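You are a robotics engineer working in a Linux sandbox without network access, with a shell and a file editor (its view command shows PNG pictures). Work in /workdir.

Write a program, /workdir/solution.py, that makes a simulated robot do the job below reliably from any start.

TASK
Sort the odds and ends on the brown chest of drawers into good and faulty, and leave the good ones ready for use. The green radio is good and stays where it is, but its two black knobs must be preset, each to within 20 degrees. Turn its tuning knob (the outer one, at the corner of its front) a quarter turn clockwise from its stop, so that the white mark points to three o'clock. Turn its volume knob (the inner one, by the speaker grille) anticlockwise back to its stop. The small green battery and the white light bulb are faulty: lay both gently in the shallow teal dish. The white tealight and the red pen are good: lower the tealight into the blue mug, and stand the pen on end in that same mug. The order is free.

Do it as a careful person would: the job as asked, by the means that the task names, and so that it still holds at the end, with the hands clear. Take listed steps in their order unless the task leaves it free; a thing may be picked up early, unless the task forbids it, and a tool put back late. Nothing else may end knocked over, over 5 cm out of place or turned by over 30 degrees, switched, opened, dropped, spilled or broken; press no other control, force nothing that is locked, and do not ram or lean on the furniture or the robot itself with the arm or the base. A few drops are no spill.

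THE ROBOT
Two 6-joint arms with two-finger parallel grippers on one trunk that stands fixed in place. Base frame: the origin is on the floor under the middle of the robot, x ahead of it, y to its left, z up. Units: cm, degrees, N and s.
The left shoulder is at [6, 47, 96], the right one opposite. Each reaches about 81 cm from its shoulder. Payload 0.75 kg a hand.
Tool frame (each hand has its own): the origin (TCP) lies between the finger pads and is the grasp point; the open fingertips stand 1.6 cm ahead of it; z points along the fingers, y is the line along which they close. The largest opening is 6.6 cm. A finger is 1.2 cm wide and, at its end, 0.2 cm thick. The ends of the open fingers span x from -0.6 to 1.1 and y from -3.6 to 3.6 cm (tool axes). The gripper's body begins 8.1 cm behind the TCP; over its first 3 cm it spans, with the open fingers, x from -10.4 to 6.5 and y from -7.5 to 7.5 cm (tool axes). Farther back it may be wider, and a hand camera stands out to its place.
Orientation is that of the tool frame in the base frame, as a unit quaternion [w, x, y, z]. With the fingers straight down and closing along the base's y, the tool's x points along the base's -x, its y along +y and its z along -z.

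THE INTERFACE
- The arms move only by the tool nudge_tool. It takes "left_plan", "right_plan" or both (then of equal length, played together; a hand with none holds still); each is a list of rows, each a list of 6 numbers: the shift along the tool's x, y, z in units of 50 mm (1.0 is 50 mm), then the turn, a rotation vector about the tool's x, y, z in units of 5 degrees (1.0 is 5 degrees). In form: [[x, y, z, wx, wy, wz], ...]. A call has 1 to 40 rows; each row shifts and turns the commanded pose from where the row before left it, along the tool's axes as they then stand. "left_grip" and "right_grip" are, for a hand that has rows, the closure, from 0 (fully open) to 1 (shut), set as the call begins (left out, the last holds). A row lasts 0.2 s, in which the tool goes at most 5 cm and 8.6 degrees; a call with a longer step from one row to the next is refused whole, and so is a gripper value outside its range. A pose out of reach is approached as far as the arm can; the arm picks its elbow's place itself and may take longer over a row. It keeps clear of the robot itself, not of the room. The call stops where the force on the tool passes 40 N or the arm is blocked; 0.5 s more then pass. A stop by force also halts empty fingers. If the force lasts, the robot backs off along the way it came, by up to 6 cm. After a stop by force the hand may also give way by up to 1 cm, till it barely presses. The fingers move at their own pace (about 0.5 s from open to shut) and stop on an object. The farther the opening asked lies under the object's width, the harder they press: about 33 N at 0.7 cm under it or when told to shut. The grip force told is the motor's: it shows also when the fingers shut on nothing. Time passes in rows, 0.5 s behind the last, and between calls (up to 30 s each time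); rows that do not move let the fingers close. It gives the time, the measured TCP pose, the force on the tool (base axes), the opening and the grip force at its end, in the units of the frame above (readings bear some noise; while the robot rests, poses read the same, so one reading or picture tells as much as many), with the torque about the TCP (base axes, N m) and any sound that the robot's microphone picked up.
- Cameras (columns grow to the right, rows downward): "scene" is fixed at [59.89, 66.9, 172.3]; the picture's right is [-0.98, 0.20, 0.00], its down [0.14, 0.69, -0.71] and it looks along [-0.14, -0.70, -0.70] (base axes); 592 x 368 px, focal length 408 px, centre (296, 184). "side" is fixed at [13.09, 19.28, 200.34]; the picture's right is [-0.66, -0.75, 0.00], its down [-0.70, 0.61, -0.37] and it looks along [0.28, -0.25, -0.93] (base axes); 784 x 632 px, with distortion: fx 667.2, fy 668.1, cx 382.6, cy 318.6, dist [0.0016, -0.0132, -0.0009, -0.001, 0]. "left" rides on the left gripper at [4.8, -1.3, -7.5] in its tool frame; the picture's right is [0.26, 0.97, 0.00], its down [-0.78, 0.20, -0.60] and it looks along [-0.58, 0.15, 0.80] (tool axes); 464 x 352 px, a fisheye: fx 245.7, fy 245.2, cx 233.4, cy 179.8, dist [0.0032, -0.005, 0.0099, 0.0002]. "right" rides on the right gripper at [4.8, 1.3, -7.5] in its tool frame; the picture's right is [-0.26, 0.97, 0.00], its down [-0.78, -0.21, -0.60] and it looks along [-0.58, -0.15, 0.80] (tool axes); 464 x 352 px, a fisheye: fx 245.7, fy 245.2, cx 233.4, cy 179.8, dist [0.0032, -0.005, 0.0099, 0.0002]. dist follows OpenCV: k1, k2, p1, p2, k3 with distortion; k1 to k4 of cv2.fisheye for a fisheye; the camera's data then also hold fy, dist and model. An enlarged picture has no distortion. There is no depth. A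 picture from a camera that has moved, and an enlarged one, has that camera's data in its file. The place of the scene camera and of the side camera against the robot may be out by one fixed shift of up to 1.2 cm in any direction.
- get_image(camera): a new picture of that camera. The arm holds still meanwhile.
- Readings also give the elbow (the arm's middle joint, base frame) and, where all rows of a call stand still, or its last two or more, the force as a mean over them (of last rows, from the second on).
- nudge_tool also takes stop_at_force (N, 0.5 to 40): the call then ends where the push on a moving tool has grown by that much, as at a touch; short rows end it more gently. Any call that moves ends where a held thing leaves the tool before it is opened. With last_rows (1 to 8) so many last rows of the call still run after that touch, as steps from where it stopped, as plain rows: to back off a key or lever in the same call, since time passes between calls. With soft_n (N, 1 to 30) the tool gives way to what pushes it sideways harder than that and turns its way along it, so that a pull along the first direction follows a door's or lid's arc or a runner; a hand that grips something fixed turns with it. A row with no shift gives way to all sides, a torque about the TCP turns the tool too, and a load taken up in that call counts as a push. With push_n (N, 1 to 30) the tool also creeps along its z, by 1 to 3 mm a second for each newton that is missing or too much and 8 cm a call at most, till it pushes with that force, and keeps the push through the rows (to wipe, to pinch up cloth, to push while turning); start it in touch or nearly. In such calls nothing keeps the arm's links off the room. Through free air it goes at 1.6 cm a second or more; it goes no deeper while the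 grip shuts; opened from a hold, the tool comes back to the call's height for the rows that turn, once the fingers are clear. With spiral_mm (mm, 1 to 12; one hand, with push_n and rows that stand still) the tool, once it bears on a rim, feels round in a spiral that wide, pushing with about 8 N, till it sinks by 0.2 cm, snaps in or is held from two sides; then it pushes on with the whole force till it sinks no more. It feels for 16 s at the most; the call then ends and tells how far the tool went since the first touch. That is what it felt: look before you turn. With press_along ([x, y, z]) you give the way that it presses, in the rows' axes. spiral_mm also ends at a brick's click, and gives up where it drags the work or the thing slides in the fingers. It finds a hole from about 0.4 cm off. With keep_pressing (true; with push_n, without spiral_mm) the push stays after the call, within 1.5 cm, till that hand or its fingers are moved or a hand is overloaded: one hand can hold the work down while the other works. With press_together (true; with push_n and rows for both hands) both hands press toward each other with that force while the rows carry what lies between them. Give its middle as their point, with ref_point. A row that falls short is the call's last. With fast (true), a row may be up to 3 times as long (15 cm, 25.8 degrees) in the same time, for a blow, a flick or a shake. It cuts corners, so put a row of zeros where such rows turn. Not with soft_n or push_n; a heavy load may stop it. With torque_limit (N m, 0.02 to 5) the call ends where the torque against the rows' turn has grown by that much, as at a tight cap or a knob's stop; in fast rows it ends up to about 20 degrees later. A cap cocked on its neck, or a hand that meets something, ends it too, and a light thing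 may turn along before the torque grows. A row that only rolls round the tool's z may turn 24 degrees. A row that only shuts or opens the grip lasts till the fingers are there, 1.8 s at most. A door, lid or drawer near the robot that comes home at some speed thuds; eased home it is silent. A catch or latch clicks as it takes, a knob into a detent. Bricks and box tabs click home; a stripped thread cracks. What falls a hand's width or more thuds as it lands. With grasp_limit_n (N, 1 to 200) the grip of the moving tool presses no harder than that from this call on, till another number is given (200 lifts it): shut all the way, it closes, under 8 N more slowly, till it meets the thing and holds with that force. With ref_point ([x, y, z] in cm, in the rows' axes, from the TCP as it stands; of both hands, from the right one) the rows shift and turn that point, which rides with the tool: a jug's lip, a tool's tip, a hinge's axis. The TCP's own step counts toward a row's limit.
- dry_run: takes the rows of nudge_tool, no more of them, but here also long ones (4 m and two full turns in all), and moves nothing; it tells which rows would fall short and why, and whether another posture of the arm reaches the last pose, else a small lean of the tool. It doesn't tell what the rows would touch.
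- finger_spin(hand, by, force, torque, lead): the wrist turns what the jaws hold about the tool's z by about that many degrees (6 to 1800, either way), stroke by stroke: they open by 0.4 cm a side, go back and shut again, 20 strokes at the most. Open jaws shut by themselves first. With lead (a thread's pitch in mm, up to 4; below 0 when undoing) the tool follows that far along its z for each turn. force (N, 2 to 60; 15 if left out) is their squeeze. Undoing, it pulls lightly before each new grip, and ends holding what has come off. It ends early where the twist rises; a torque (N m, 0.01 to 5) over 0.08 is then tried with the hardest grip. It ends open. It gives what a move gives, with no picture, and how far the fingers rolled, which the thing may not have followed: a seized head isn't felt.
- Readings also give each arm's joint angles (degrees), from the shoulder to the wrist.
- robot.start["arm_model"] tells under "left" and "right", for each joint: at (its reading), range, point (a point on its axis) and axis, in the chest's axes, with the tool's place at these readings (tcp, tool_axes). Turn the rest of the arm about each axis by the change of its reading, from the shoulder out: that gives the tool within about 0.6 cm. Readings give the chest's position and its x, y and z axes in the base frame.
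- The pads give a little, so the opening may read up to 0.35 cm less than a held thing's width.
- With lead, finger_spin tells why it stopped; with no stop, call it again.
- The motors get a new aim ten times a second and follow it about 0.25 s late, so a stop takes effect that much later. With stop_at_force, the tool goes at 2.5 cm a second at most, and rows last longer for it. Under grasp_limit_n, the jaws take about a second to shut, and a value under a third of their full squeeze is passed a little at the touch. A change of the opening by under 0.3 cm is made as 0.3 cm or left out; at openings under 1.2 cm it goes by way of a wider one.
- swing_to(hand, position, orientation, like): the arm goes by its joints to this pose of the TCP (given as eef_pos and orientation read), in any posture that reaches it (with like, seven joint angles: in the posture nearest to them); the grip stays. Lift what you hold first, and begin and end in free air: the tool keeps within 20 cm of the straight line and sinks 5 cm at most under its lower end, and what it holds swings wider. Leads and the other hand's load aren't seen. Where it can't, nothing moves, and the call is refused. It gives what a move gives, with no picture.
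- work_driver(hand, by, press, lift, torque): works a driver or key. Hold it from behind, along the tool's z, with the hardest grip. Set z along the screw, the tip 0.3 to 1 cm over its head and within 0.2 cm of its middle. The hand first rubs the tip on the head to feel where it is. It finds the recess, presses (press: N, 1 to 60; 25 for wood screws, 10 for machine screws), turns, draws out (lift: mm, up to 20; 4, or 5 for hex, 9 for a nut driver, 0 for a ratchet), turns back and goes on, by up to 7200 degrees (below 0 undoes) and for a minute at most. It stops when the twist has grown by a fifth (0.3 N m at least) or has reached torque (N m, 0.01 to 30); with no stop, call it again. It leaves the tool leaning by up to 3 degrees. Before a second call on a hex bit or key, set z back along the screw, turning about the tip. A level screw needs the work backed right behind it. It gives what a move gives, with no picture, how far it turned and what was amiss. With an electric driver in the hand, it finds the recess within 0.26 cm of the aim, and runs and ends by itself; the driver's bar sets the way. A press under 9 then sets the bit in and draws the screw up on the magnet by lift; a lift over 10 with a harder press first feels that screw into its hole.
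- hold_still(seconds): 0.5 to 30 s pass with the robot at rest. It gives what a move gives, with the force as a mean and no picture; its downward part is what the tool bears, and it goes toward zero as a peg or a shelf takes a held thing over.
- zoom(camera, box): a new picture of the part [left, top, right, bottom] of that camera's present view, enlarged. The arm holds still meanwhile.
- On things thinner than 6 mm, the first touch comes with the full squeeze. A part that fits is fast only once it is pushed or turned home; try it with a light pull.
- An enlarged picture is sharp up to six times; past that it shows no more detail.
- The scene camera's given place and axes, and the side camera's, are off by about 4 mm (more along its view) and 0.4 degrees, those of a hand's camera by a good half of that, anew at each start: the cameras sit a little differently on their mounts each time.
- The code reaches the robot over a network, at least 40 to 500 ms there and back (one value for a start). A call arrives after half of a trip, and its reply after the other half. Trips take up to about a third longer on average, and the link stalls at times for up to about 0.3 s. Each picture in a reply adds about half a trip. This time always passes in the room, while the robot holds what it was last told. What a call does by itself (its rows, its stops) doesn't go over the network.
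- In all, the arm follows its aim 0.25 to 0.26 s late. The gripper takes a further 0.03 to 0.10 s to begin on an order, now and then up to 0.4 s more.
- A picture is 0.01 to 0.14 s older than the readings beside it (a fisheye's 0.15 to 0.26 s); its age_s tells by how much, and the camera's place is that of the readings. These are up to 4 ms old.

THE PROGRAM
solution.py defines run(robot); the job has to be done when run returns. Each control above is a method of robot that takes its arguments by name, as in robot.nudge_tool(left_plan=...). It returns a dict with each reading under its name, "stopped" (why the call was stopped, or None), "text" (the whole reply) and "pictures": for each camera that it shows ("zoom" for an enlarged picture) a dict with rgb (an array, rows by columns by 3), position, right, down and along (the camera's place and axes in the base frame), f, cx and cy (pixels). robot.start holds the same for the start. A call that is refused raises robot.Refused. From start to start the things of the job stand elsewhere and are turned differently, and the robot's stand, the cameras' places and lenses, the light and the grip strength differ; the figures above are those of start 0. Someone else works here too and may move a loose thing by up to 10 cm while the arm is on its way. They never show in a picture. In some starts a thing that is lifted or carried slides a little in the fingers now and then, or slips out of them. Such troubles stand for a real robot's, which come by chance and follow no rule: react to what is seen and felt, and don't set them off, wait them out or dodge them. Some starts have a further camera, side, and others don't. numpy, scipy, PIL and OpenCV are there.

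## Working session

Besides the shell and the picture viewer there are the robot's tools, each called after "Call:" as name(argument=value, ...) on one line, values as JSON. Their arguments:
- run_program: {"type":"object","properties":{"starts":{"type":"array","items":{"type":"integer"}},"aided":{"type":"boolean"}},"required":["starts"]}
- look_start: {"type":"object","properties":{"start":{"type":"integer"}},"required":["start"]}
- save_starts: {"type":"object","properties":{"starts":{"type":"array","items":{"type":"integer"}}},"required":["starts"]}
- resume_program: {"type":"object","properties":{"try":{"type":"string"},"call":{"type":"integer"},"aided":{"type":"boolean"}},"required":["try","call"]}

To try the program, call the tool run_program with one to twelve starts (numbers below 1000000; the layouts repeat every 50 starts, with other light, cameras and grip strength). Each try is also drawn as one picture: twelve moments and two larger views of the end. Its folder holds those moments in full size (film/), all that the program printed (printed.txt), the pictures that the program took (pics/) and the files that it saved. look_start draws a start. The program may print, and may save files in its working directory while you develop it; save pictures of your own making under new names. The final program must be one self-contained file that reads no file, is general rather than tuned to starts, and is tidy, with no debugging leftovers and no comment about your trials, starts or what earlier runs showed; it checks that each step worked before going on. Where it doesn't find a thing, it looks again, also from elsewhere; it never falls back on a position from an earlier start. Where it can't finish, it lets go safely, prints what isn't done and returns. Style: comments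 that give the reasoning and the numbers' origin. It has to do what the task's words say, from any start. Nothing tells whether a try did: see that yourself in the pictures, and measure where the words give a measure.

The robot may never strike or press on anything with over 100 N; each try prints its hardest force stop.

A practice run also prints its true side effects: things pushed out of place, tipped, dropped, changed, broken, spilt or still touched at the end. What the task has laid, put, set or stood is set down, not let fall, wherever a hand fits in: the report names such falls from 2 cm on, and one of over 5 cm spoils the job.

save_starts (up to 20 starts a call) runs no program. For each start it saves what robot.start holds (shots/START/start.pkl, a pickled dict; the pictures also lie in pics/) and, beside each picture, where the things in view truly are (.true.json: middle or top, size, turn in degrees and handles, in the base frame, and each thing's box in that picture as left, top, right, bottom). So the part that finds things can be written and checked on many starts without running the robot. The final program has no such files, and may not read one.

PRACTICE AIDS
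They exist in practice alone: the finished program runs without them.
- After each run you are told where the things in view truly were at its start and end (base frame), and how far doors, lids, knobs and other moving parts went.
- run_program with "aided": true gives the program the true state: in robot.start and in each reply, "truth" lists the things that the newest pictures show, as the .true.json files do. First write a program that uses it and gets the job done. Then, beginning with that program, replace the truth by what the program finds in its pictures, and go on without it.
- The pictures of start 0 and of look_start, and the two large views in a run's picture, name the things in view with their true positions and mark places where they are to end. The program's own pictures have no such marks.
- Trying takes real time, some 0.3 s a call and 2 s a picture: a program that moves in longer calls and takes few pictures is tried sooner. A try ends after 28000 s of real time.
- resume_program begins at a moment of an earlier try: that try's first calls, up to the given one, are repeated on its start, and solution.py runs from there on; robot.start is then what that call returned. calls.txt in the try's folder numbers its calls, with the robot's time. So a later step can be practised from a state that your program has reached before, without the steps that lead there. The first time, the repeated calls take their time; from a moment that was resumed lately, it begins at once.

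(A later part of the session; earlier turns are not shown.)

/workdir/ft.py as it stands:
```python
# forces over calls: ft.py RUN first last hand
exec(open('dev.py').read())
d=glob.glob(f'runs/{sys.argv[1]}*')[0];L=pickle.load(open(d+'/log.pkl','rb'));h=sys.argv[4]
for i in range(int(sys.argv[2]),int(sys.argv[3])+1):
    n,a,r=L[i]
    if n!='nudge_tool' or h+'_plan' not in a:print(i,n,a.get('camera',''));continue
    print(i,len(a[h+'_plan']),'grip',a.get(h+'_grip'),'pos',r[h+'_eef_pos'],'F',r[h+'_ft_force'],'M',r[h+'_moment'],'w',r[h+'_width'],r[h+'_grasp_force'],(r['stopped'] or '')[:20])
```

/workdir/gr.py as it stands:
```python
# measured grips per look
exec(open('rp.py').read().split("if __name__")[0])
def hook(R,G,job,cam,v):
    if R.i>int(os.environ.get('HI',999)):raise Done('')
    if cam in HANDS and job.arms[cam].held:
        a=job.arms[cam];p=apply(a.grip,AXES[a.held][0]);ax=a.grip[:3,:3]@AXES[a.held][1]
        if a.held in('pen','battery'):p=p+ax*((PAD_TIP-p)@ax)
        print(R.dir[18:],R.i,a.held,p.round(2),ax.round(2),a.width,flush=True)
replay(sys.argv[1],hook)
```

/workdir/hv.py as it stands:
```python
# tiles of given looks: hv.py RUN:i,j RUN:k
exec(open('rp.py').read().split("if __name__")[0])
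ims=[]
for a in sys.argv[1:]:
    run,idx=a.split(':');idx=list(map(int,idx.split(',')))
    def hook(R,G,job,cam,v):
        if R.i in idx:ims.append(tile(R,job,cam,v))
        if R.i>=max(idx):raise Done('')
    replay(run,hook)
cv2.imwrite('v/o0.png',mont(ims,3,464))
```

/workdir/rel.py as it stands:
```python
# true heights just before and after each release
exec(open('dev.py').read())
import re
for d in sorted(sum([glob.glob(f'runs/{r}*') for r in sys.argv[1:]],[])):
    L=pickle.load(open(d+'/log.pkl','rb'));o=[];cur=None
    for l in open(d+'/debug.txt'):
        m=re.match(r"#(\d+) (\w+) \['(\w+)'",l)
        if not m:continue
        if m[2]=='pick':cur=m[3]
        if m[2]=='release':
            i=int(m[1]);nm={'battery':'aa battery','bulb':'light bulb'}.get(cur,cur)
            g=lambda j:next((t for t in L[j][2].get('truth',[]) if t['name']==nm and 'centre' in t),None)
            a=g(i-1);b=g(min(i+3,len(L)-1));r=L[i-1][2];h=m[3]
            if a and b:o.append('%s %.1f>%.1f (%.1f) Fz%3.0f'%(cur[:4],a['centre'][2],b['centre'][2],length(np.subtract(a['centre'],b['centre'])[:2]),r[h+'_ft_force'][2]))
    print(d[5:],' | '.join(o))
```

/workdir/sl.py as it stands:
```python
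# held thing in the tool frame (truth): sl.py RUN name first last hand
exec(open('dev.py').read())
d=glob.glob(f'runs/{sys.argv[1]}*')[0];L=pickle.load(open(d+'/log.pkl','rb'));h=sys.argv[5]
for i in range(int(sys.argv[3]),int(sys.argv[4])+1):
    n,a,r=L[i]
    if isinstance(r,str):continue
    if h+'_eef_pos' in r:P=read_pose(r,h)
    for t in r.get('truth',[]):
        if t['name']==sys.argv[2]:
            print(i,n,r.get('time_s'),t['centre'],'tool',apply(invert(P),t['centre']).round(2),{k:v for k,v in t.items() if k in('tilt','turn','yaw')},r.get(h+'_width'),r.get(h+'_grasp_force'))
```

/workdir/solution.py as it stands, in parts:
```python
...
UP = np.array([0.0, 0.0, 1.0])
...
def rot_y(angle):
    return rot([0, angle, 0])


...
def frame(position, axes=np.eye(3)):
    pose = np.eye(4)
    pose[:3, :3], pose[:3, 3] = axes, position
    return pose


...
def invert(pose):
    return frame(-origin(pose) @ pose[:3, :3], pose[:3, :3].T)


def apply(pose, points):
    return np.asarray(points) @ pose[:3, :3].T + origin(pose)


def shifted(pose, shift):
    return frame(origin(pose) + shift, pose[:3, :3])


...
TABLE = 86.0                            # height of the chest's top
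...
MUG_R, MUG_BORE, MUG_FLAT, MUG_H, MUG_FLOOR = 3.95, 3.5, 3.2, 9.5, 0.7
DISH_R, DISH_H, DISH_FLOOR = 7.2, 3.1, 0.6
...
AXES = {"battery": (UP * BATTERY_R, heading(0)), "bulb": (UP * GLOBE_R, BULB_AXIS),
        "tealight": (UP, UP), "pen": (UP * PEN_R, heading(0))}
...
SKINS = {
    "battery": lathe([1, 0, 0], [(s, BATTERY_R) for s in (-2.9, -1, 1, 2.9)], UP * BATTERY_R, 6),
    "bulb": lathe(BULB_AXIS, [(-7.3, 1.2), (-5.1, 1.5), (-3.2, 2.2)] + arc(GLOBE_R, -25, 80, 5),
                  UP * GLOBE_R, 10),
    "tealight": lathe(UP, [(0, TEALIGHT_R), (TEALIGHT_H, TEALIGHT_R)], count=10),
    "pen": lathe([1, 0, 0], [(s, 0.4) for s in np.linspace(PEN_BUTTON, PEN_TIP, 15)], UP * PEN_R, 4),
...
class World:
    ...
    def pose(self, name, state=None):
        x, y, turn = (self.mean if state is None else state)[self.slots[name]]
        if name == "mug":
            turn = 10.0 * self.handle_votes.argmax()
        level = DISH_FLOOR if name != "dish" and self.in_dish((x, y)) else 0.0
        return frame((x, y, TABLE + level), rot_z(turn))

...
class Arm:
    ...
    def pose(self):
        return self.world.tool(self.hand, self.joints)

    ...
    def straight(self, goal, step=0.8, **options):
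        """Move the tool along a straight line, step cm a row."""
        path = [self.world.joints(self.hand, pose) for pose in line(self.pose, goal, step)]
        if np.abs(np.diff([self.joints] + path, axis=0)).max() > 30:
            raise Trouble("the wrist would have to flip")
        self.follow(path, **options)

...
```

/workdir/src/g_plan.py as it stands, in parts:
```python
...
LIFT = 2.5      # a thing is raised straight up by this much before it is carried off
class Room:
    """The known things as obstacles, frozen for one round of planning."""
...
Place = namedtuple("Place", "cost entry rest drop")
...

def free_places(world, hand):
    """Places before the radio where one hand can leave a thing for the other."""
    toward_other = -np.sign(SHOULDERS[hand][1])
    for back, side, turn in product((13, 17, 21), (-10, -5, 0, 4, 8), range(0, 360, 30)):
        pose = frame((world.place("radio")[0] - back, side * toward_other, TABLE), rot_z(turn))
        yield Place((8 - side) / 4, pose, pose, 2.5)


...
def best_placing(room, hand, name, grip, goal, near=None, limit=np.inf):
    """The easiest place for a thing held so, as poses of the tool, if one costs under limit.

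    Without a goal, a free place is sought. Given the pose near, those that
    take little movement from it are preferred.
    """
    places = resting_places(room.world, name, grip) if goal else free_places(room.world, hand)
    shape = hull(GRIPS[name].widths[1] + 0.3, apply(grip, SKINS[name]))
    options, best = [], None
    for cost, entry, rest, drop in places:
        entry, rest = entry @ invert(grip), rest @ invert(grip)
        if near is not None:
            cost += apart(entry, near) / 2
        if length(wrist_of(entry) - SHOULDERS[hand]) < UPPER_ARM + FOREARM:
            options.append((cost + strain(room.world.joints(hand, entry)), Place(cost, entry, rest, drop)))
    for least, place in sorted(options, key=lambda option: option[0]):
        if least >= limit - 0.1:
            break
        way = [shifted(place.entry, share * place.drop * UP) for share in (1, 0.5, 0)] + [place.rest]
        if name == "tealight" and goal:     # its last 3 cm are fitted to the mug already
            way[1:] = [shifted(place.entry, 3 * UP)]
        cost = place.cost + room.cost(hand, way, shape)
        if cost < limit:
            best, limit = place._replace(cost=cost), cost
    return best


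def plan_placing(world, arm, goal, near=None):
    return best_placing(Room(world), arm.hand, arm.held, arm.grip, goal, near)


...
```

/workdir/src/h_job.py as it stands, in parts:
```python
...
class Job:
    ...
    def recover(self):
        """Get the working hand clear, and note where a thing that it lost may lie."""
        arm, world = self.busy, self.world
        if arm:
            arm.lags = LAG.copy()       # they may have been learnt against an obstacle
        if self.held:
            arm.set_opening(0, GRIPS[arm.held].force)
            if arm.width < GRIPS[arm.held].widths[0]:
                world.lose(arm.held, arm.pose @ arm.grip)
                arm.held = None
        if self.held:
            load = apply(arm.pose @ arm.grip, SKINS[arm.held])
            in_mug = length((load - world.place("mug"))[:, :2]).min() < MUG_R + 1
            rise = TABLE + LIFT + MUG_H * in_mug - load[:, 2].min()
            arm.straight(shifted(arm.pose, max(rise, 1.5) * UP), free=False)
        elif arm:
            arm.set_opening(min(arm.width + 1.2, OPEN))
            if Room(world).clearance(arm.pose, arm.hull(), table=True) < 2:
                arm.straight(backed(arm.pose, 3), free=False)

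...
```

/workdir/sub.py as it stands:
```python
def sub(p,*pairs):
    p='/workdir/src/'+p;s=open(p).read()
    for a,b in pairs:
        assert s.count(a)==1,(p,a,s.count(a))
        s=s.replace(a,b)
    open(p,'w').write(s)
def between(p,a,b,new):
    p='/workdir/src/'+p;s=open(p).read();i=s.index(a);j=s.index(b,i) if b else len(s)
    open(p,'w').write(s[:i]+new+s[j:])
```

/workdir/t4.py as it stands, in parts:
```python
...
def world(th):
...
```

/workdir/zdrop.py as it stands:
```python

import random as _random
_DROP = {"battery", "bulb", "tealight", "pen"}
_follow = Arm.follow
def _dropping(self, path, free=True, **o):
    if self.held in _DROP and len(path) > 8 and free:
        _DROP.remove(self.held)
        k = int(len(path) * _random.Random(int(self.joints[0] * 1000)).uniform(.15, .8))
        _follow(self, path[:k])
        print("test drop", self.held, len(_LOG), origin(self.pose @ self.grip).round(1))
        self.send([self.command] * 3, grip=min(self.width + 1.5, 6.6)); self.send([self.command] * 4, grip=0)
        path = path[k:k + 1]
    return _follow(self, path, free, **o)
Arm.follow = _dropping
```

Call:
run_program(starts=[303,300,302,307,310,313], aided=true)

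```text
start 303: the program ran to its end; ended at 173 s after 100 calls; force stops 0; side effects: battery is still touched; picture: runs/016_start303/film.png
truly, at the start (base frame, cm): radio tuning knob middle [53.1, -7.9, 91.6], turned to 0.0 degrees (shut 0.0, open 270.0); radio volume knob middle [53.1, -3.2, 91.6], turned to 90.0 degrees (shut 0.0, open 270.0); aa battery middle [40.8, -11.0, 86.7], turned 136.0 degrees; teal dish middle [59.1, -26.4, 87.6], turned -15.0 degrees; light bulb middle [36.8, -35.2, 88.9], turned 96.0 degrees; tealight middle [39.2, -2.7, 86.8], turned 77.0 degrees; mug middle [46.7, 17.3, 90.7], turned -83.0 degrees; pen middle [37.2, 10.2, 86.5], turned -111.0 degrees; mug top [46.5, 19.1, 86.7], turned -83.0 degrees; radio middle [58.2, 2.0, 95.6], turned -90.0 degrees; coaster middle [36.0, 31.0, 86.3], turned 0.0 degrees; radio cord middle [66.9, -13.0, 90.1]; radio plug middle [67.0, -13.0, 88.1], turned 0.0 degrees; top chest drawer middle [42.9, -2.0, 73.2], slid to 0.0 (shut 0.0, open 33.3)
truly, at the end (base frame, cm): radio tuning knob middle [53.1, -7.9, 91.6], turned to 0.0 degrees (shut 0.0, open 270.0); radio volume knob middle [53.1, -3.2, 91.6], turned to 90.0 degrees (shut 0.0, open 270.0); aa battery middle [52.7, -21.7, 112.6], turned 23.0 degrees; teal dish middle [59.1, -26.4, 87.6], turned -15.0 degrees; light bulb middle [36.8, -35.2, 88.9], turned 96.0 degrees; tealight middle [39.2, -2.7, 86.8], turned 77.0 degrees; mug middle [46.7, 17.3, 90.7], turned -83.0 degrees; pen middle [37.2, 10.2, 86.5], turned -111.0 degrees; mug top [46.5, 19.1, 86.7], turned -83.0 degrees; radio cord middle [66.9, -13.0, 90.1]; radio plug middle [67.0, -13.0, 88.1], turned 0.0 degrees; radio middle [58.2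, 2.0, 95.6], turned -90.0 degrees; coaster middle [36.0, 31.0, 86.3], turned 0.0 degrees
truly, parts that move: radio tuning knob turns from 0 (shut) to 270 (open) degrees: 0 at the start, 0 to 0 on the way, 0 at the end; radio volume knob turns from 0 (shut) to 270 (open) degrees: 90 at the start, 90 to 90 on the way, 90 at the end; top chest drawer slides from 0 (shut) to 333 (open) mm: 0 at the start, 0 to 0 on the way, 0 at the end; dial turns from 0 (shut) to 355 (open) degrees: 0 at the start, 0 to 0 on the way, 0 at the end
test drop battery 33 [ 51.1 -24.4  91.3]
Trouble: the battery slipped out of the hand.
Trouble: there is no place for the battery.
Trouble: there is no place for the battery.
Trouble: there is no place for the battery.
Trouble: there is no place for the battery.
Trouble: there is no place for the battery.
Trouble: there is no place for the battery.
Trouble: there is no place for the battery.
Trouble: there is no place for the battery.
Trouble: there is no place for the battery.
Trouble: there is no place for the battery.
Trouble: there is no place for the battery.
Not done: battery, bulb, knobs, pen, tealight
 101 calls, cpu 15

start 300: the program ran to its end; ended at 608 s after 272 calls; force stops 0; side effects: none; picture: runs/016_start300/film.png
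truly, at the start (base frame, cm): radio tuning knob middle [58.1, -12.9, 91.6], turned to 0.0 degrees (shut 0.0, open 270.0); radio volume knob middle [58.1, -8.2, 91.6], turned to 90.0 degrees (shut 0.0, open 270.0); aa battery middle [48.0, -8.8, 86.7], turned 43.0 degrees; teal dish middle [59.8, -36.8, 87.6], turned -151.0 degrees; light bulb middle [37.7, -42.0, 88.9], turned -11.0 degrees; tealight middle [34.6, -1.3, 86.8], turned -85.0 degrees; mug middle [59.2, 20.4, 90.7], turned -72.0 degrees; pen middle [41.9, 11.9, 86.5], turned 121.0 degrees; coaster middle [41.0, 26.0, 86.3], turned 0.0 degrees; radio middle [63.2, -3.0, 95.6], turned -90.0 degrees
truly, at the end (base frame, cm): radio tuning knob middle [58.2, -12.9, 91.6], turned to 90.0 degrees (shut 0.0, open 270.0); radio volume knob middle [58.2, -8.2, 91.6], turned to 0.0 degrees (shut 0.0, open 270.0); aa battery middle [59.0, -39.8, 87.3], turned -1.0 degrees; teal dish middle [59.8, -36.8, 87.6], turned -151.0 degrees; light bulb middle [59.1, -35.6, 89.6], turned 9.0 degrees; tealight middle [58.8, 21.1, 87.5], turned -47.0 degrees; mug middle [59.2, 20.4, 90.7], turned -72.0 degrees; pen middle [58.7, 24.6, 93.7], turned 76.0 degrees; coaster middle [41.0, 26.0, 86.3], turned 0.0 degrees; teaspoon middle [45.0, -63.0, 80.7], turned 10.0 degrees
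truly, parts that move: radio tuning knob turns from 0 (shut) to 270 (open) degrees: 0 at the start, 0 to 90.2 on the way, 90 at the end; radio volume knob turns from 0 (shut) to 270 (open) degrees: 90 at the start, -0 to 90.6 on the way, 0 at the end; top chest drawer slides from 0 (shut) to 333 (open) mm: 0 at the start, 0 to 0 on the way, 0 at the end; second chest drawer slides from 0 (shut) to 333 (open) mm: 0 at the start, 0 to 0 on the way, 0 at the end; dial turns from 0 (shut) to 355 (open) degrees: 0 at the start, 0 to 0 on the way, 0 at the end
test drop battery 33 [ 39.5 -29.   89.3]
Trouble: the battery slipped out of the hand.
test drop bulb 78 [ 43.3 -38.9  88.1]
test drop tealight 105 [34.4  4.8 88.6]
Trouble: the tealight slipped out of the hand.
test drop pen 221 [46.8 11.4 89.6]
Trouble: the pen slipped out of the hand.
All done.
 273 calls, cpu 40

start 302: the program ran to its end; ended at 665 s after 301 calls; force stops 0; side effects: none; picture: runs/016_start302/film.png
truly, at the start (base frame, cm): radio tuning knob middle [58.1, -2.9, 91.6], turned to 0.0 degrees (shut 0.0, open 270.0); radio volume knob middle [58.1, 1.8, 91.6], turned to 90.0 degrees (shut 0.0, open 270.0); aa battery middle [38.3, 0.5, 86.7], turned -168.0 degrees; teal dish middle [61.2, -26.4, 87.6], turned 70.0 degrees; light bulb middle [37.5, -20.4, 88.9], turned 169.0 degrees; tealight middle [40.2, 15.2, 86.8], turned -44.0 degrees; mug middle [64.9, 30.3, 90.7], turned -37.0 degrees; pen middle [44.3, 23.6, 86.5], turned 166.0 degrees; mug top [63.5, 31.4, 86.7], turned -37.0 degrees; coaster middle [41.0, 36.0, 86.3], turned 0.0 degrees; radio middle [63.2, 7.0, 95.6], turned -90.0 degrees
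truly, at the end (base frame, cm): radio tuning knob middle [58.0, -2.8, 91.6], turned to 90.2 degrees (shut 0.0, open 270.0); radio volume knob middle [58.0, 1.8, 91.6], turned to 0.1 degrees (shut 0.0, open 270.0); aa battery middle [58.5, -25.2, 87.3], turned -120.0 degrees; teal dish middle [61.2, -26.4, 87.6], turned 69.0 degrees; light bulb middle [62.4, -26.0, 89.5], turned -95.0 degrees; tealight middle [64.3, 31.3, 87.5], turned -109.0 degrees; mug middle [64.9, 30.3, 90.7], turned -37.0 degrees; pen middle [60.8, 31.1, 93.7], turned 179.0 degrees; coaster middle [41.0, 36.0, 86.3], turned 0.0 degrees; teaspoon middle [45.0, -53.0, 80.7], turned 10.0 degrees
truly, parts that move: radio tuning knob turns from 0 (shut) to 270 (open) degrees: 0 at the start, 0 to 90.8 on the way, 90.2 at the end; radio volume knob turns from 0 (shut) to 270 (open) degrees: 90 at the start, 0.1 to 90 on the way, 0.1 at the end; top chest drawer slides from 0 (shut) to 333 (open) mm: 0 at the start, 0 to 0 on the way, 0 at the end; dial turns from 0 (shut) to 355 (open) degrees: 0 at the start, 0 to 0 on the way, 0 at the end; second chest drawer slides from 0 (shut) to 333 (open) mm: 0 at the start, 0 to 0 on the way, 0 at the end
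test drop battery 34 [ 47.1 -18.9  90.4]
Trouble: the battery slipped out of the hand.
test drop bulb 83 [ 36.9 -20.7  89.1]
Trouble: the bulb slipped out of the hand.
test drop tealight 128 [38.3 22.1 89.6]
Trouble: the tealight slipped out of the hand.
test drop pen 249 [46.7 31.7 91. ]
Trouble: the pen slipped out of the hand.
All done.
 302 calls, cpu 40

start 307: the program ran to its end; ended at 667 s after 280 calls; force stops 0; side effects: none; picture: runs/016_start307/film.png
truly, at the start (base frame, cm): radio tuning knob middle [53.1, -2.9, 91.6], turned to 0.0 degrees (shut 0.0, open 270.0); radio volume knob middle [53.1, 1.8, 91.6], turned to 90.0 degrees (shut 0.0, open 270.0); aa battery middle [34.4, -23.9, 86.7], turned 16.0 degrees; teal dish middle [56.1, -21.3, 87.6], turned 132.0 degrees; light bulb middle [33.4, -33.3, 88.9], turned -25.0 degrees; tealight middle [39.1, 6.9, 86.8], turned 162.0 degrees; mug middle [48.3, 28.5, 90.7], turned -114.0 degrees; pen middle [43.8, 13.9, 86.5], turned 0.0 degrees; mug top [49.0, 30.1, 86.7], turned -114.0 degrees; radio middle [58.2, 7.0, 95.6], turned -90.0 degrees; coaster middle [36.0, 36.0, 86.3], turned 0.0 degrees; top chest drawer middle [42.9, 3.0, 73.2], slid to 0.0 (shut 0.0, open 33.3)
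truly, at the end (base frame, cm): radio tuning knob middle [53.3, -3.0, 91.6], turned to 90.1 degrees (shut 0.0, open 270.0); radio volume knob middle [53.2, 1.7, 91.6], turned to 0.0 degrees (shut 0.0, open 270.0); aa battery middle [54.7, -23.3, 87.3], turned -36.0 degrees; teal dish middle [56.6, -21.6, 87.6], turned 126.0 degrees; light bulb middle [58.6, -22.3, 90.1], turned 114.0 degrees; tealight middle [47.6, 29.7, 87.5], turned 160.0 degrees; mug middle [48.3, 28.5, 90.7], turned -114.0 degrees; pen middle [51.4, 30.6, 93.6], turned -158.0 degrees; mug top [49.0, 30.1, 86.7], turned -114.0 degrees; coaster middle [36.0, 36.0, 86.3], turned 0.0 degrees; teaspoon middle [40.0, -53.0, 80.7], turned 10.0 degrees; dial middle [62.0, -52.0, 84.8], turned to 0.0 degrees (shut 0.0, open 355.0)
truly, parts that move: radio tuning knob turns from 0 (shut) to 270 (open) degrees: 0 at the start, 0 to 91 on the way, 90.1 at the end; radio volume knob turns from 0 (shut) to 270 (open) degrees: 90 at the start, -0 to 90.1 on the way, 0 at the end; top chest drawer slides from 0 (shut) to 333 (open) mm: 0 at the start, 0 to 0 on the way, 0 at the end; dial turns from 0 (shut) to 355 (open) degrees: 0 at the start, 0 to 0 on the way, 0 at the end; second chest drawer slides from 0 (shut) to 333 (open) mm: 0 at the start, 0 to 0 on the way, 0 at the end
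test drop battery 33 [ 34.6 -25.5  88.4]
Trouble: the battery slipped out of the hand.
test drop bulb 81 [ 36.8 -32.9  87.4]
test drop tealight 113 [36.4 21.  88.5]
Trouble: the tealight slipped out of the hand.
test drop pen 230 [46.5 19.7 92.7]
Trouble: the pen slipped out of the hand.
All done.
 281 calls, cpu 40

start 310: the program ran to its end; ended at 644 s after 315 calls; force stops 0; side effects: none; picture: runs/016_start310/film.png
truly, at the start (base frame, cm): radio tuning knob middle [53.1, -7.9, 91.6], turned to 0.0 degrees (shut 0.0, open 270.0); radio volume knob middle [53.1, -3.2, 91.6], turned to 90.0 degrees (shut 0.0, open 270.0); aa battery middle [29.8, -13.1, 86.7], turned -52.0 degrees; teal dish middle [56.4, -31.4, 87.6], turned 11.0 degrees; light bulb middle [38.8, -37.4, 88.9], turned -146.0 degrees; tealight middle [37.4, -4.4, 86.8], turned -121.0 degrees; mug middle [54.3, 27.4, 90.7], turned -36.0 degrees; pen middle [33.6, 13.3, 86.5], turned -50.0 degrees; mug top [52.8, 28.5, 86.7], turned -36.0 degrees; coaster middle [36.0, 31.0, 86.3], turned 0.0 degrees; radio middle [58.2, 2.0, 95.6], turned -90.0 degrees; radio cord middle [66.9, -13.0, 90.1]; radio plug middle [67.0, -13.0, 88.1], turned 0.0 degrees
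truly, at the end (base frame, cm): radio tuning knob middle [53.1, -7.8, 91.6], turned to 90.1 degrees (shut 0.0, open 270.0); radio volume knob middle [53.1, -3.1, 91.6], turned to 0.0 degrees (shut 0.0, open 270.0); aa battery middle [58.1, -34.6, 87.3], turned 177.0 degrees; teal dish middle [57.7, -31.5, 87.6], turned 8.0 degrees; light bulb middle [58.2, -30.9, 89.5], turned 154.0 degrees; tealight middle [52.2, 27.9, 87.5], turned -69.0 degrees; mug middle [54.2, 27.4, 90.7], turned -36.0 degrees; pen middle [54.7, 30.3, 93.7], turned -138.0 degrees; coaster middle [36.0, 31.0, 86.3], turned 0.0 degrees; teaspoon middle [40.0, -58.0, 80.7], turned 10.0 degrees
truly, parts that move: radio tuning knob turns from 0 (shut) to 270 (open) degrees: 0 at the start, 0 to 91.1 on the way, 90.1 at the end; radio volume knob turns from 0 (shut) to 270 (open) degrees: 90 at the start, -0 to 91.2 on the way, 0 at the end; top chest drawer slides from 0 (shut) to 333 (open) mm: 0 at the start, 0 to 0 on the way, 0 at the end; dial turns from 0 (shut) to 355 (open) degrees: 0 at the start, 0 to 0 on the way, 0 at the end; second chest drawer slides from 0 (shut) to 333 (open) mm: 0 at the start, 0 to 0 on the way, 0 at the end
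test drop battery 35 [ 31.8 -18.9  88.4]
Trouble: the battery slipped out of the hand.
test drop bulb 87 [ 40.1 -34.2  88.3]
Trouble: the bulb slipped out of the hand.
test drop tealight 134 [34.3  4.2 88.7]
Trouble: the tealight slipped out of the hand.
test drop pen 264 [33.7 14.8 89.5]
Trouble: the pen slipped out of the hand.
All done.
 316 calls, cpu 44

start 313: the program ran to its end; ended at 633 s after 294 calls; force stops 0; side effects: none; picture: runs/016_start313/film.png
truly, at the start (base frame, cm): radio tuning knob middle [53.1, -7.9, 91.6], turned to 0.0 degrees (shut 0.0, open 270.0); radio volume knob middle [53.1, -3.2, 91.6], turned to 90.0 degrees (shut 0.0, open 270.0); aa battery middle [36.9, -22.4, 86.7], turned 71.0 degrees; teal dish middle [57.7, -30.4, 87.6], turned 137.0 degrees; light bulb middle [32.0, -35.8, 88.9], turned -12.0 degrees; tealight middle [33.3, 2.6, 86.8], turned -82.0 degrees; mug middle [39.2, 15.8, 90.7], turned 5.0 degrees; pen middle [44.6, 4.2, 86.5], turned -130.0 degrees; mug top [37.4, 15.6, 86.7], turned 5.0 degrees; radio middle [58.2, 2.0, 95.6], turned -90.0 degrees; coaster middle [36.0, 31.0, 86.3], turned 0.0 degrees; top chest drawer middle [42.9, -2.0, 73.2], slid to 0.0 (shut 0.0, open 33.3)
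truly, at the end (base frame, cm): radio tuning knob middle [53.2, -7.8, 91.6], turned to 89.9 degrees (shut 0.0, open 270.0); radio volume knob middle [53.2, -3.1, 91.6], turned to 0.4 degrees (shut 0.0, open 270.0); aa battery middle [55.5, -33.2, 87.3], turned -36.0 degrees; teal dish middle [57.8, -30.5, 87.6], turned 136.0 degrees; light bulb middle [59.4, -31.8, 90.1], turned 126.0 degrees; tealight middle [37.1, 15.8, 87.5], turned -80.0 degrees; mug middle [39.2, 15.8, 90.7], turned 6.0 degrees; pen middle [39.5, 13.8, 93.7], turned 140.0 degrees; coaster middle [36.0, 31.0, 86.3], turned 0.0 degrees; teaspoon middle [40.0, -58.0, 80.7], turned 10.0 degrees
truly, parts that move: radio tuning knob turns from 0 (shut) to 270 (open) degrees: 0 at the start, 0 to 89.9 on the way, 89.9 at the end; radio volume knob turns from 0 (shut) to 270 (open) degrees: 90 at the start, 0.4 to 103.4 on the way, 0.4 at the end; top chest drawer slides from 0 (shut) to 333 (open) mm: 0 at the start, 0 to 0 on the way, 0 at the end; dial turns from 0 (shut) to 355 (open) degrees: 0 at the start, 0 to 0 on the way, 0 at the end; second chest drawer slides from 0 (shut) to 333 (open) mm: 0 at the start, 0 to 0 on the way, 0 at the end
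test drop battery 33 [ 48.4 -23.5  88.9]
Trouble: the battery slipped out of the hand.
test drop bulb 79 [ 36.3 -34.3  87.9]
Trouble: the bulb slipped out of the hand.
test drop tealight 112 [35.5  6.4 92.5]
Trouble: the tealight slipped out of the hand.
Trouble: the tealight isn't where it was.
test drop pen 242 [32.9 -0.7 90.9]
Trouble: the pen slipped out of the hand.
All done.
 295 calls, cpu 39
```

```bash
cd /workdir; python3 mv.py 016_start303 016_start307 016_start313 016_start310 | grep -v "pen\|tealight" | cut -c1-130; python3 rel.py 016; sed -n 1,16p runs/016_start303/debug.txt; python3 hv.py 016_start303:42,44,46,55,56,57 > /dev/null
```

```text
runs/016_start303
  32-33 aa battery [ 50.5 -23.7  91.7]+[ 0.8  2.3 -5. ] tilt 103 hand [ 51. -23.  93.]
runs/016_start307
  32-33 aa battery [ 33.8 -25.4  89.3]+[ 0.  -0.1 -2.6] tilt 4 hand [ 34. -25.  90.]
  65-66 aa battery [ 54.2 -23.6  87.6]+[ 0.1  0.3 -0.3] tilt 59 hand [ 55. -24.  89.]
  80-81 light bulb [ 34.3 -32.7  90.4]+[-1.1 -1.1 -1.5] tilt 17 hand [ 36. -32.  91.]
  89-90 teal dish [ 56.1 -21.3  87.6]+[ 0.5 -0.2  0. ] tilt 0 hand [ 56. -19.  92.]
  95-96 light bulb [ 58.6 -21.5  90.3]+[ 0.  -0.8 -0.2] tilt 28 hand [ 57. -19.  91.]
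runs/016_start313
  32-33 aa battery [ 48.1 -24.4  89.8]+[ 0.   0.  -3.1] tilt 2 hand [ 49. -23.  91.]
  63-64 aa battery [ 55.1 -33.3  87.8]+[ 0.3  0.1 -0.5] tilt 39 hand [ 56. -34.  89.]
  78-79 light bulb [ 34.5 -35.8  90.9]+[-0.3 -1.4 -2. ] tilt 17 hand [ 37. -34.  91.]
  91-92 light bulb [ 59.4 -30.9  90.3]+[ 0.  -0.9 -0.2] tilt 29 hand [ 57. -28.  89.]
runs/016_start310
  26-27 aa battery [ 29.8 -13.1  86.7]+[-0.4 -0.3  0. ] tilt 27 hand [ 30. -14.  88.]
  34-35 aa battery [ 31.1 -18.6  89.2]+[-0.4  0.1 -2.5] tilt 59 hand [ 31. -19.  90.]
  52-53 aa battery [ 30.7 -18.5  86.7]+[-0.4 -0.1  0. ] tilt 90 hand [ 31. -19.  88.]
  70-71 aa battery [ 57.  -34.2  87.5]+[ 0.  -0.3 -0.2] tilt 88 hand [ 57. -34.  88.]
  86-87 light bulb [ 41.7 -33.6  91. ]+[ 0.6  0.7 -2.1] tilt 0 hand [ 40. -34.  91.]
  91 [] stopped in row 7 (right hand): the held thing left the tool; the commanded pose is now the measured one
  90-91 aa battery [ 57.  -34.5  87.3]+[ 1.  -0.1  0. ] tilt 87 hand [ 44. -32.  94.]
  90-91 teal dish [ 56.4 -31.4  87.6]+[ 1.2 -0.1  0. ] tilt 0 hand [ 44. -32.  94.]
  90-91 light bulb [ 43.9 -32.2  90.3]+[ 1.4  1.  -1.2] tilt 20 hand [ 44. -32.  94.]
016_start300 batt 87.4>87.3 (0.0) Fz  6 | bulb 89.7>89.6 (0.4) Fz  2 | teal 93.8>87.5 (0.1) Fz -7 | pen 93.8>93.7 (0.6) Fz  6
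016_start302 batt 87.8>87.3 (0.0) Fz  6 | bulb 89.6>89.5 (0.3) Fz  2 | teal 94.2>87.5 (0.0) Fz -1 | pen 93.8>93.7 (0.2) Fz -1
016_start303 
016_start307 batt 87.6>87.3 (0.4) Fz  5 | bulb 90.3>90.1 (0.8) Fz -2 | teal 94.1>87.5 (1.4) Fz  0 | pen 93.7>93.6 (0.8) Fz  0
016_start310 batt 87.5>87.3 (0.3) Fz  6 | bulb 89.6>89.5 (0.1) Fz  2 | teal 94.1>87.5 (0.0) Fz  7 | pen 93.7>93.7 (0.4) Fz -9
016_start313 batt 87.8>87.3 (0.4) Fz  7 | teal 94.5>87.5 (0.1) Fz  5 | pen 93.7>93.7 (0.1) Fz  2
#18 transfer ['battery']
#18 pick ['battery']
#31 set_down ['right', 'dish']
test drop battery 33 [ 51.1 -24.4  91.3]
Trouble: the battery slipped out of the hand.
#36 recover []
#38 transfer ['battery']
#40 pick ['battery']
#55 set_down ['right', 'dish']
Trouble: there is no place for the battery.
#57 recover []
#59 transfer ['battery']
#59 set_down ['right', 'dish']
Trouble: there is no place for the battery.
#61 recover []
#63 transfer ['battery']
```

View /workdir/v/o0.png

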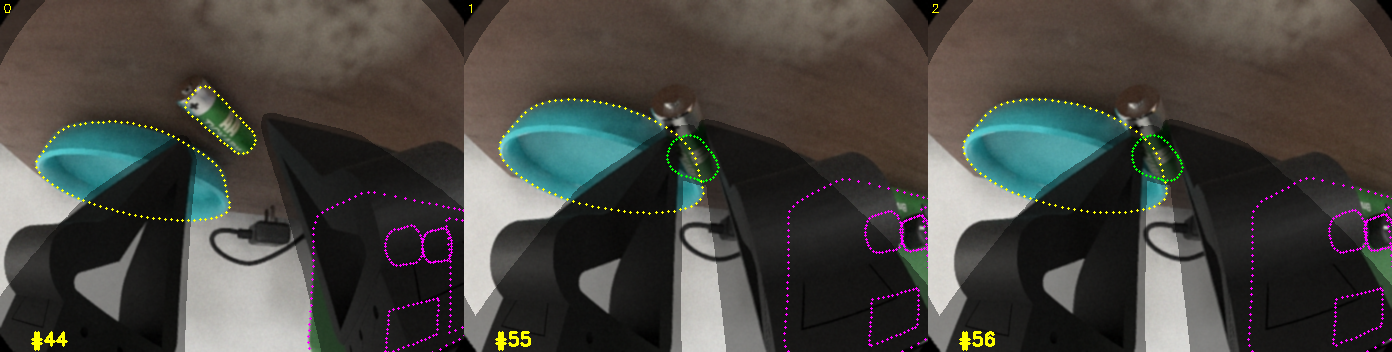

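```bash
cd /workdir; HI=58 python3 gr.py 016_start303; python3 sl.py 016_start303 'aa battery' 44 56 right | grep nudge | cut -c1-130; python3 ft.py 016_start303 44 54 right | cut -c1-120; python3 - <<'E'
import pickle
L=pickle.load(open('runs/016_start303/log.pkl','rb'))
for i in (44,52,54):print([t for t in L[i][2]['truth'] if 'batt' in t['name']])
print(L[54][2]['right_joint angles'],L[54][2]['right_orientation'])
L=pickle.load(open('runs/016_start313/log.pkl','rb'));p=90
for i,(n,k,r) in enumerate(L):
    for t in r.get('truth',[]):
        if 'volume' in t['name'] and abs(t['now']-p)>1.5:p=t['now'];print(i,p,r.get('left_eef_pos'),r.get('right_eef_pos'),r.get('right_width'),r.get('left_width'))
E
grep -n "stroke\|knobs" runs/016_start313/debug.txt
```

```text
start303 31 battery [0.25 0.   0.91] [-1.  0. -0.] 1.33
test drop battery 0 [ 51.1 -24.4  91.3]
Trouble: the battery slipped out of the hand.
start303 55 battery [-0.39  0.    1.05] [-0.65  0.    0.76] 1.33
start303 56 battery [-0.4   0.01  1.05] [-0.65  0.    0.76] 1.33
Trouble: there is no place for the battery.

44 get_image right
45 4 grip None pos [50.41, -20.8, 89.2] F [-10.9, -8.0, 1.7] M [-0.13, 0.23, -0.15] w 3.41 0.0 
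46 2 grip None pos [50.27, -20.9, 88.99] F [1.6, 1.4, 3.9] M [0.06, -0.12, 0.04] w 3.41 0.1 
47 4 grip None pos [50.55, -20.86, 88.36] F [-10.3, -7.6, 3.1] M [-0.13, 0.22, -0.17] w 3.41 0.2 
48 1 grip None pos [50.52, -20.87, 88.37] F [-0.9, 0.7, -0.9] M [-0.2, 0.12, -0.09] w 3.41 0.0 
49 3 grip 0.7272727272727273 pos [50.53, -20.86, 88.39] F [0.6, 1.2, -1.3] M [-0.24, 0.03, -0.03] w 1.8 0.0 
50 3 grip None pos [50.63, -20.9, 88.18] F [0.1, 1.6, 9.1] M [-0.18, 0.34, -0.14] w 1.8 0.1 
51 1 grip None pos [50.63, -20.9, 88.21] F [1.1, 0.4, -1.6] M [0.22, -0.05, 0.14] w 1.8 0.0 
52 3 grip 1.0 pos [50.57, -20.96, 88.21] F [-5.6, -3.6, -0.5] M [0.26, -0.17, 0.09] w 1.33 20.7 
53 3 grip 1.0 pos [50.59, -20.95, 88.25] F [-4.3, -3.4, 0.3] M [0.26, -0.13, 0.07] w 1.33 21.1 
54 7 grip None pos [50.64, -21.02, 90.77] F [6.5, 4.1, -5.6] M [-0.06, 0.2, -0.11] w 1.33 21.2 
[{'name': 'aa battery', 'centre': [51.3, -21.4, 86.7], 'size': [5.0, 1.4, 1.5], 'yaw': 44.0, 'tilt': 103, 'foot_top_z': [85.9, 87.6]}]
[{'name': 'aa battery', 'centre': [51.2, -21.4, 86.7], 'size': [5.0, 1.4, 1.5], 'yaw': 24.0, 'tilt': 89, 'foot_top_z': [86.0, 87.5]}]
[{'name': 'aa battery', 'centre': [51.2, -21.4, 89.3], 'size': [5.0, 1.4, 1.5], 'yaw': 24.0, 'tilt': 89, 'foot_top_z': [88.5, 90.0]}]
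[35.6, 19.7, 0.0, 99.2, -25.2, 34.6, 27.5] [0.275, -0.212, 0.937, -0.021]
167 103.4 [27.86, 47.22, 113.64] [51.62, -5.97, 92.91] 3.87 6.6
196 51.1 [27.7, 47.21, 113.8] [52.01, -2.0, 93.12] 2.7 6.6
207 55.4 [27.68, 47.21, 113.82] [52.04, -2.77, 93.03] 2.7 6.6
209 8.8 [27.67, 47.21, 113.83] [52.06, -1.86, 93.28] 2.68 6.6
220 10.5 [27.69, 47.24, 113.87] [52.15, -2.41, 93.14] 2.73 6.6
222 0.4 [27.68, 47.24, 113.87] [52.14, -2.26, 93.21] 2.73 6.6
35:#155 preset_knobs []
36:#157 stroke ['tuning', 52.0]
37:#175 stroke ['tuning', 37.415633043376744]
38:#188 stroke ['volume', -52.0]
39:#201 stroke ['volume', -51.90331960477249]
40:#214 stroke ['volume', -9.751915811430734]Traceback (most recent call last):
  File "/workdir/sl.py", line 10, in <module>
    print(i,n,r.get('time_s'),t['centre'],'tool',apply(invert(P),t['centre']).round(2),{k:v for k,v in t.items() if k in('tilt','turn','yaw')},r.get(h+'_width'),r.get(h+'_grasp_force'))
                                                              ^
NameError: name 'P' is not defined. Did you mean: 'UP'?
```

```bash
cd /workdir; python3 - <<'E'
from sub import *
sub('g_plan.py',
('''    return best_placing(Room(world), arm.hand, arm.held, arm.grip, goal, near)
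''','''    """Where to set down the held thing; one that can't be laid level goes one end first."""
    room, name = Room(world), arm.held
    middle, skin = AXES[name][0], SKINS[name]
    for tilt in [0] if goal == "mug" else (0, 12, -12, 24, -24, 36, -36):
        tipped = frame(middle, rot_y(tilt)) @ frame(-middle)
        tipped = shifted(tipped, (skin[:, 2].min() - apply(tipped, skin)[:, 2].min()) * UP)
        placing = best_placing(room, arm.hand, name, arm.grip @ invert(tipped), goal, near)
        if placing:
            return placing
    return None
'''),
('''def free_places(world, hand):
    """Places before the radio where one hand can leave a thing for the other."""
''','''def free_places(world, name, hand):
    """Places before the radio where one hand can leave a thing for the other."""
    if name in world.taken:     # as a last resort it goes back to where it was
        yield Place(20, world.pose(name), world.pose(name), 2.5)
'''),
("free_places(room.world, hand)","free_places(room.world, name, hand)"))
sub('h_job.py',
("""            rise = TABLE + LIFT + MUG_H * in_mug - load[:, 2].min()
            arm.straight(shifted(arm.pose, max(rise, 1.5) * UP), free=False)
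""","""            rise = TABLE + (MUG_H if in_mug else DISH_H) + 2 - load[:, 2].min()
            arm.straight(shifted(arm.pose, max(rise, 0) * UP), free=False)
"""))
E
./mk.sh; cat zdrop.py >> solution.py
```

```text
1800 solution.py
```

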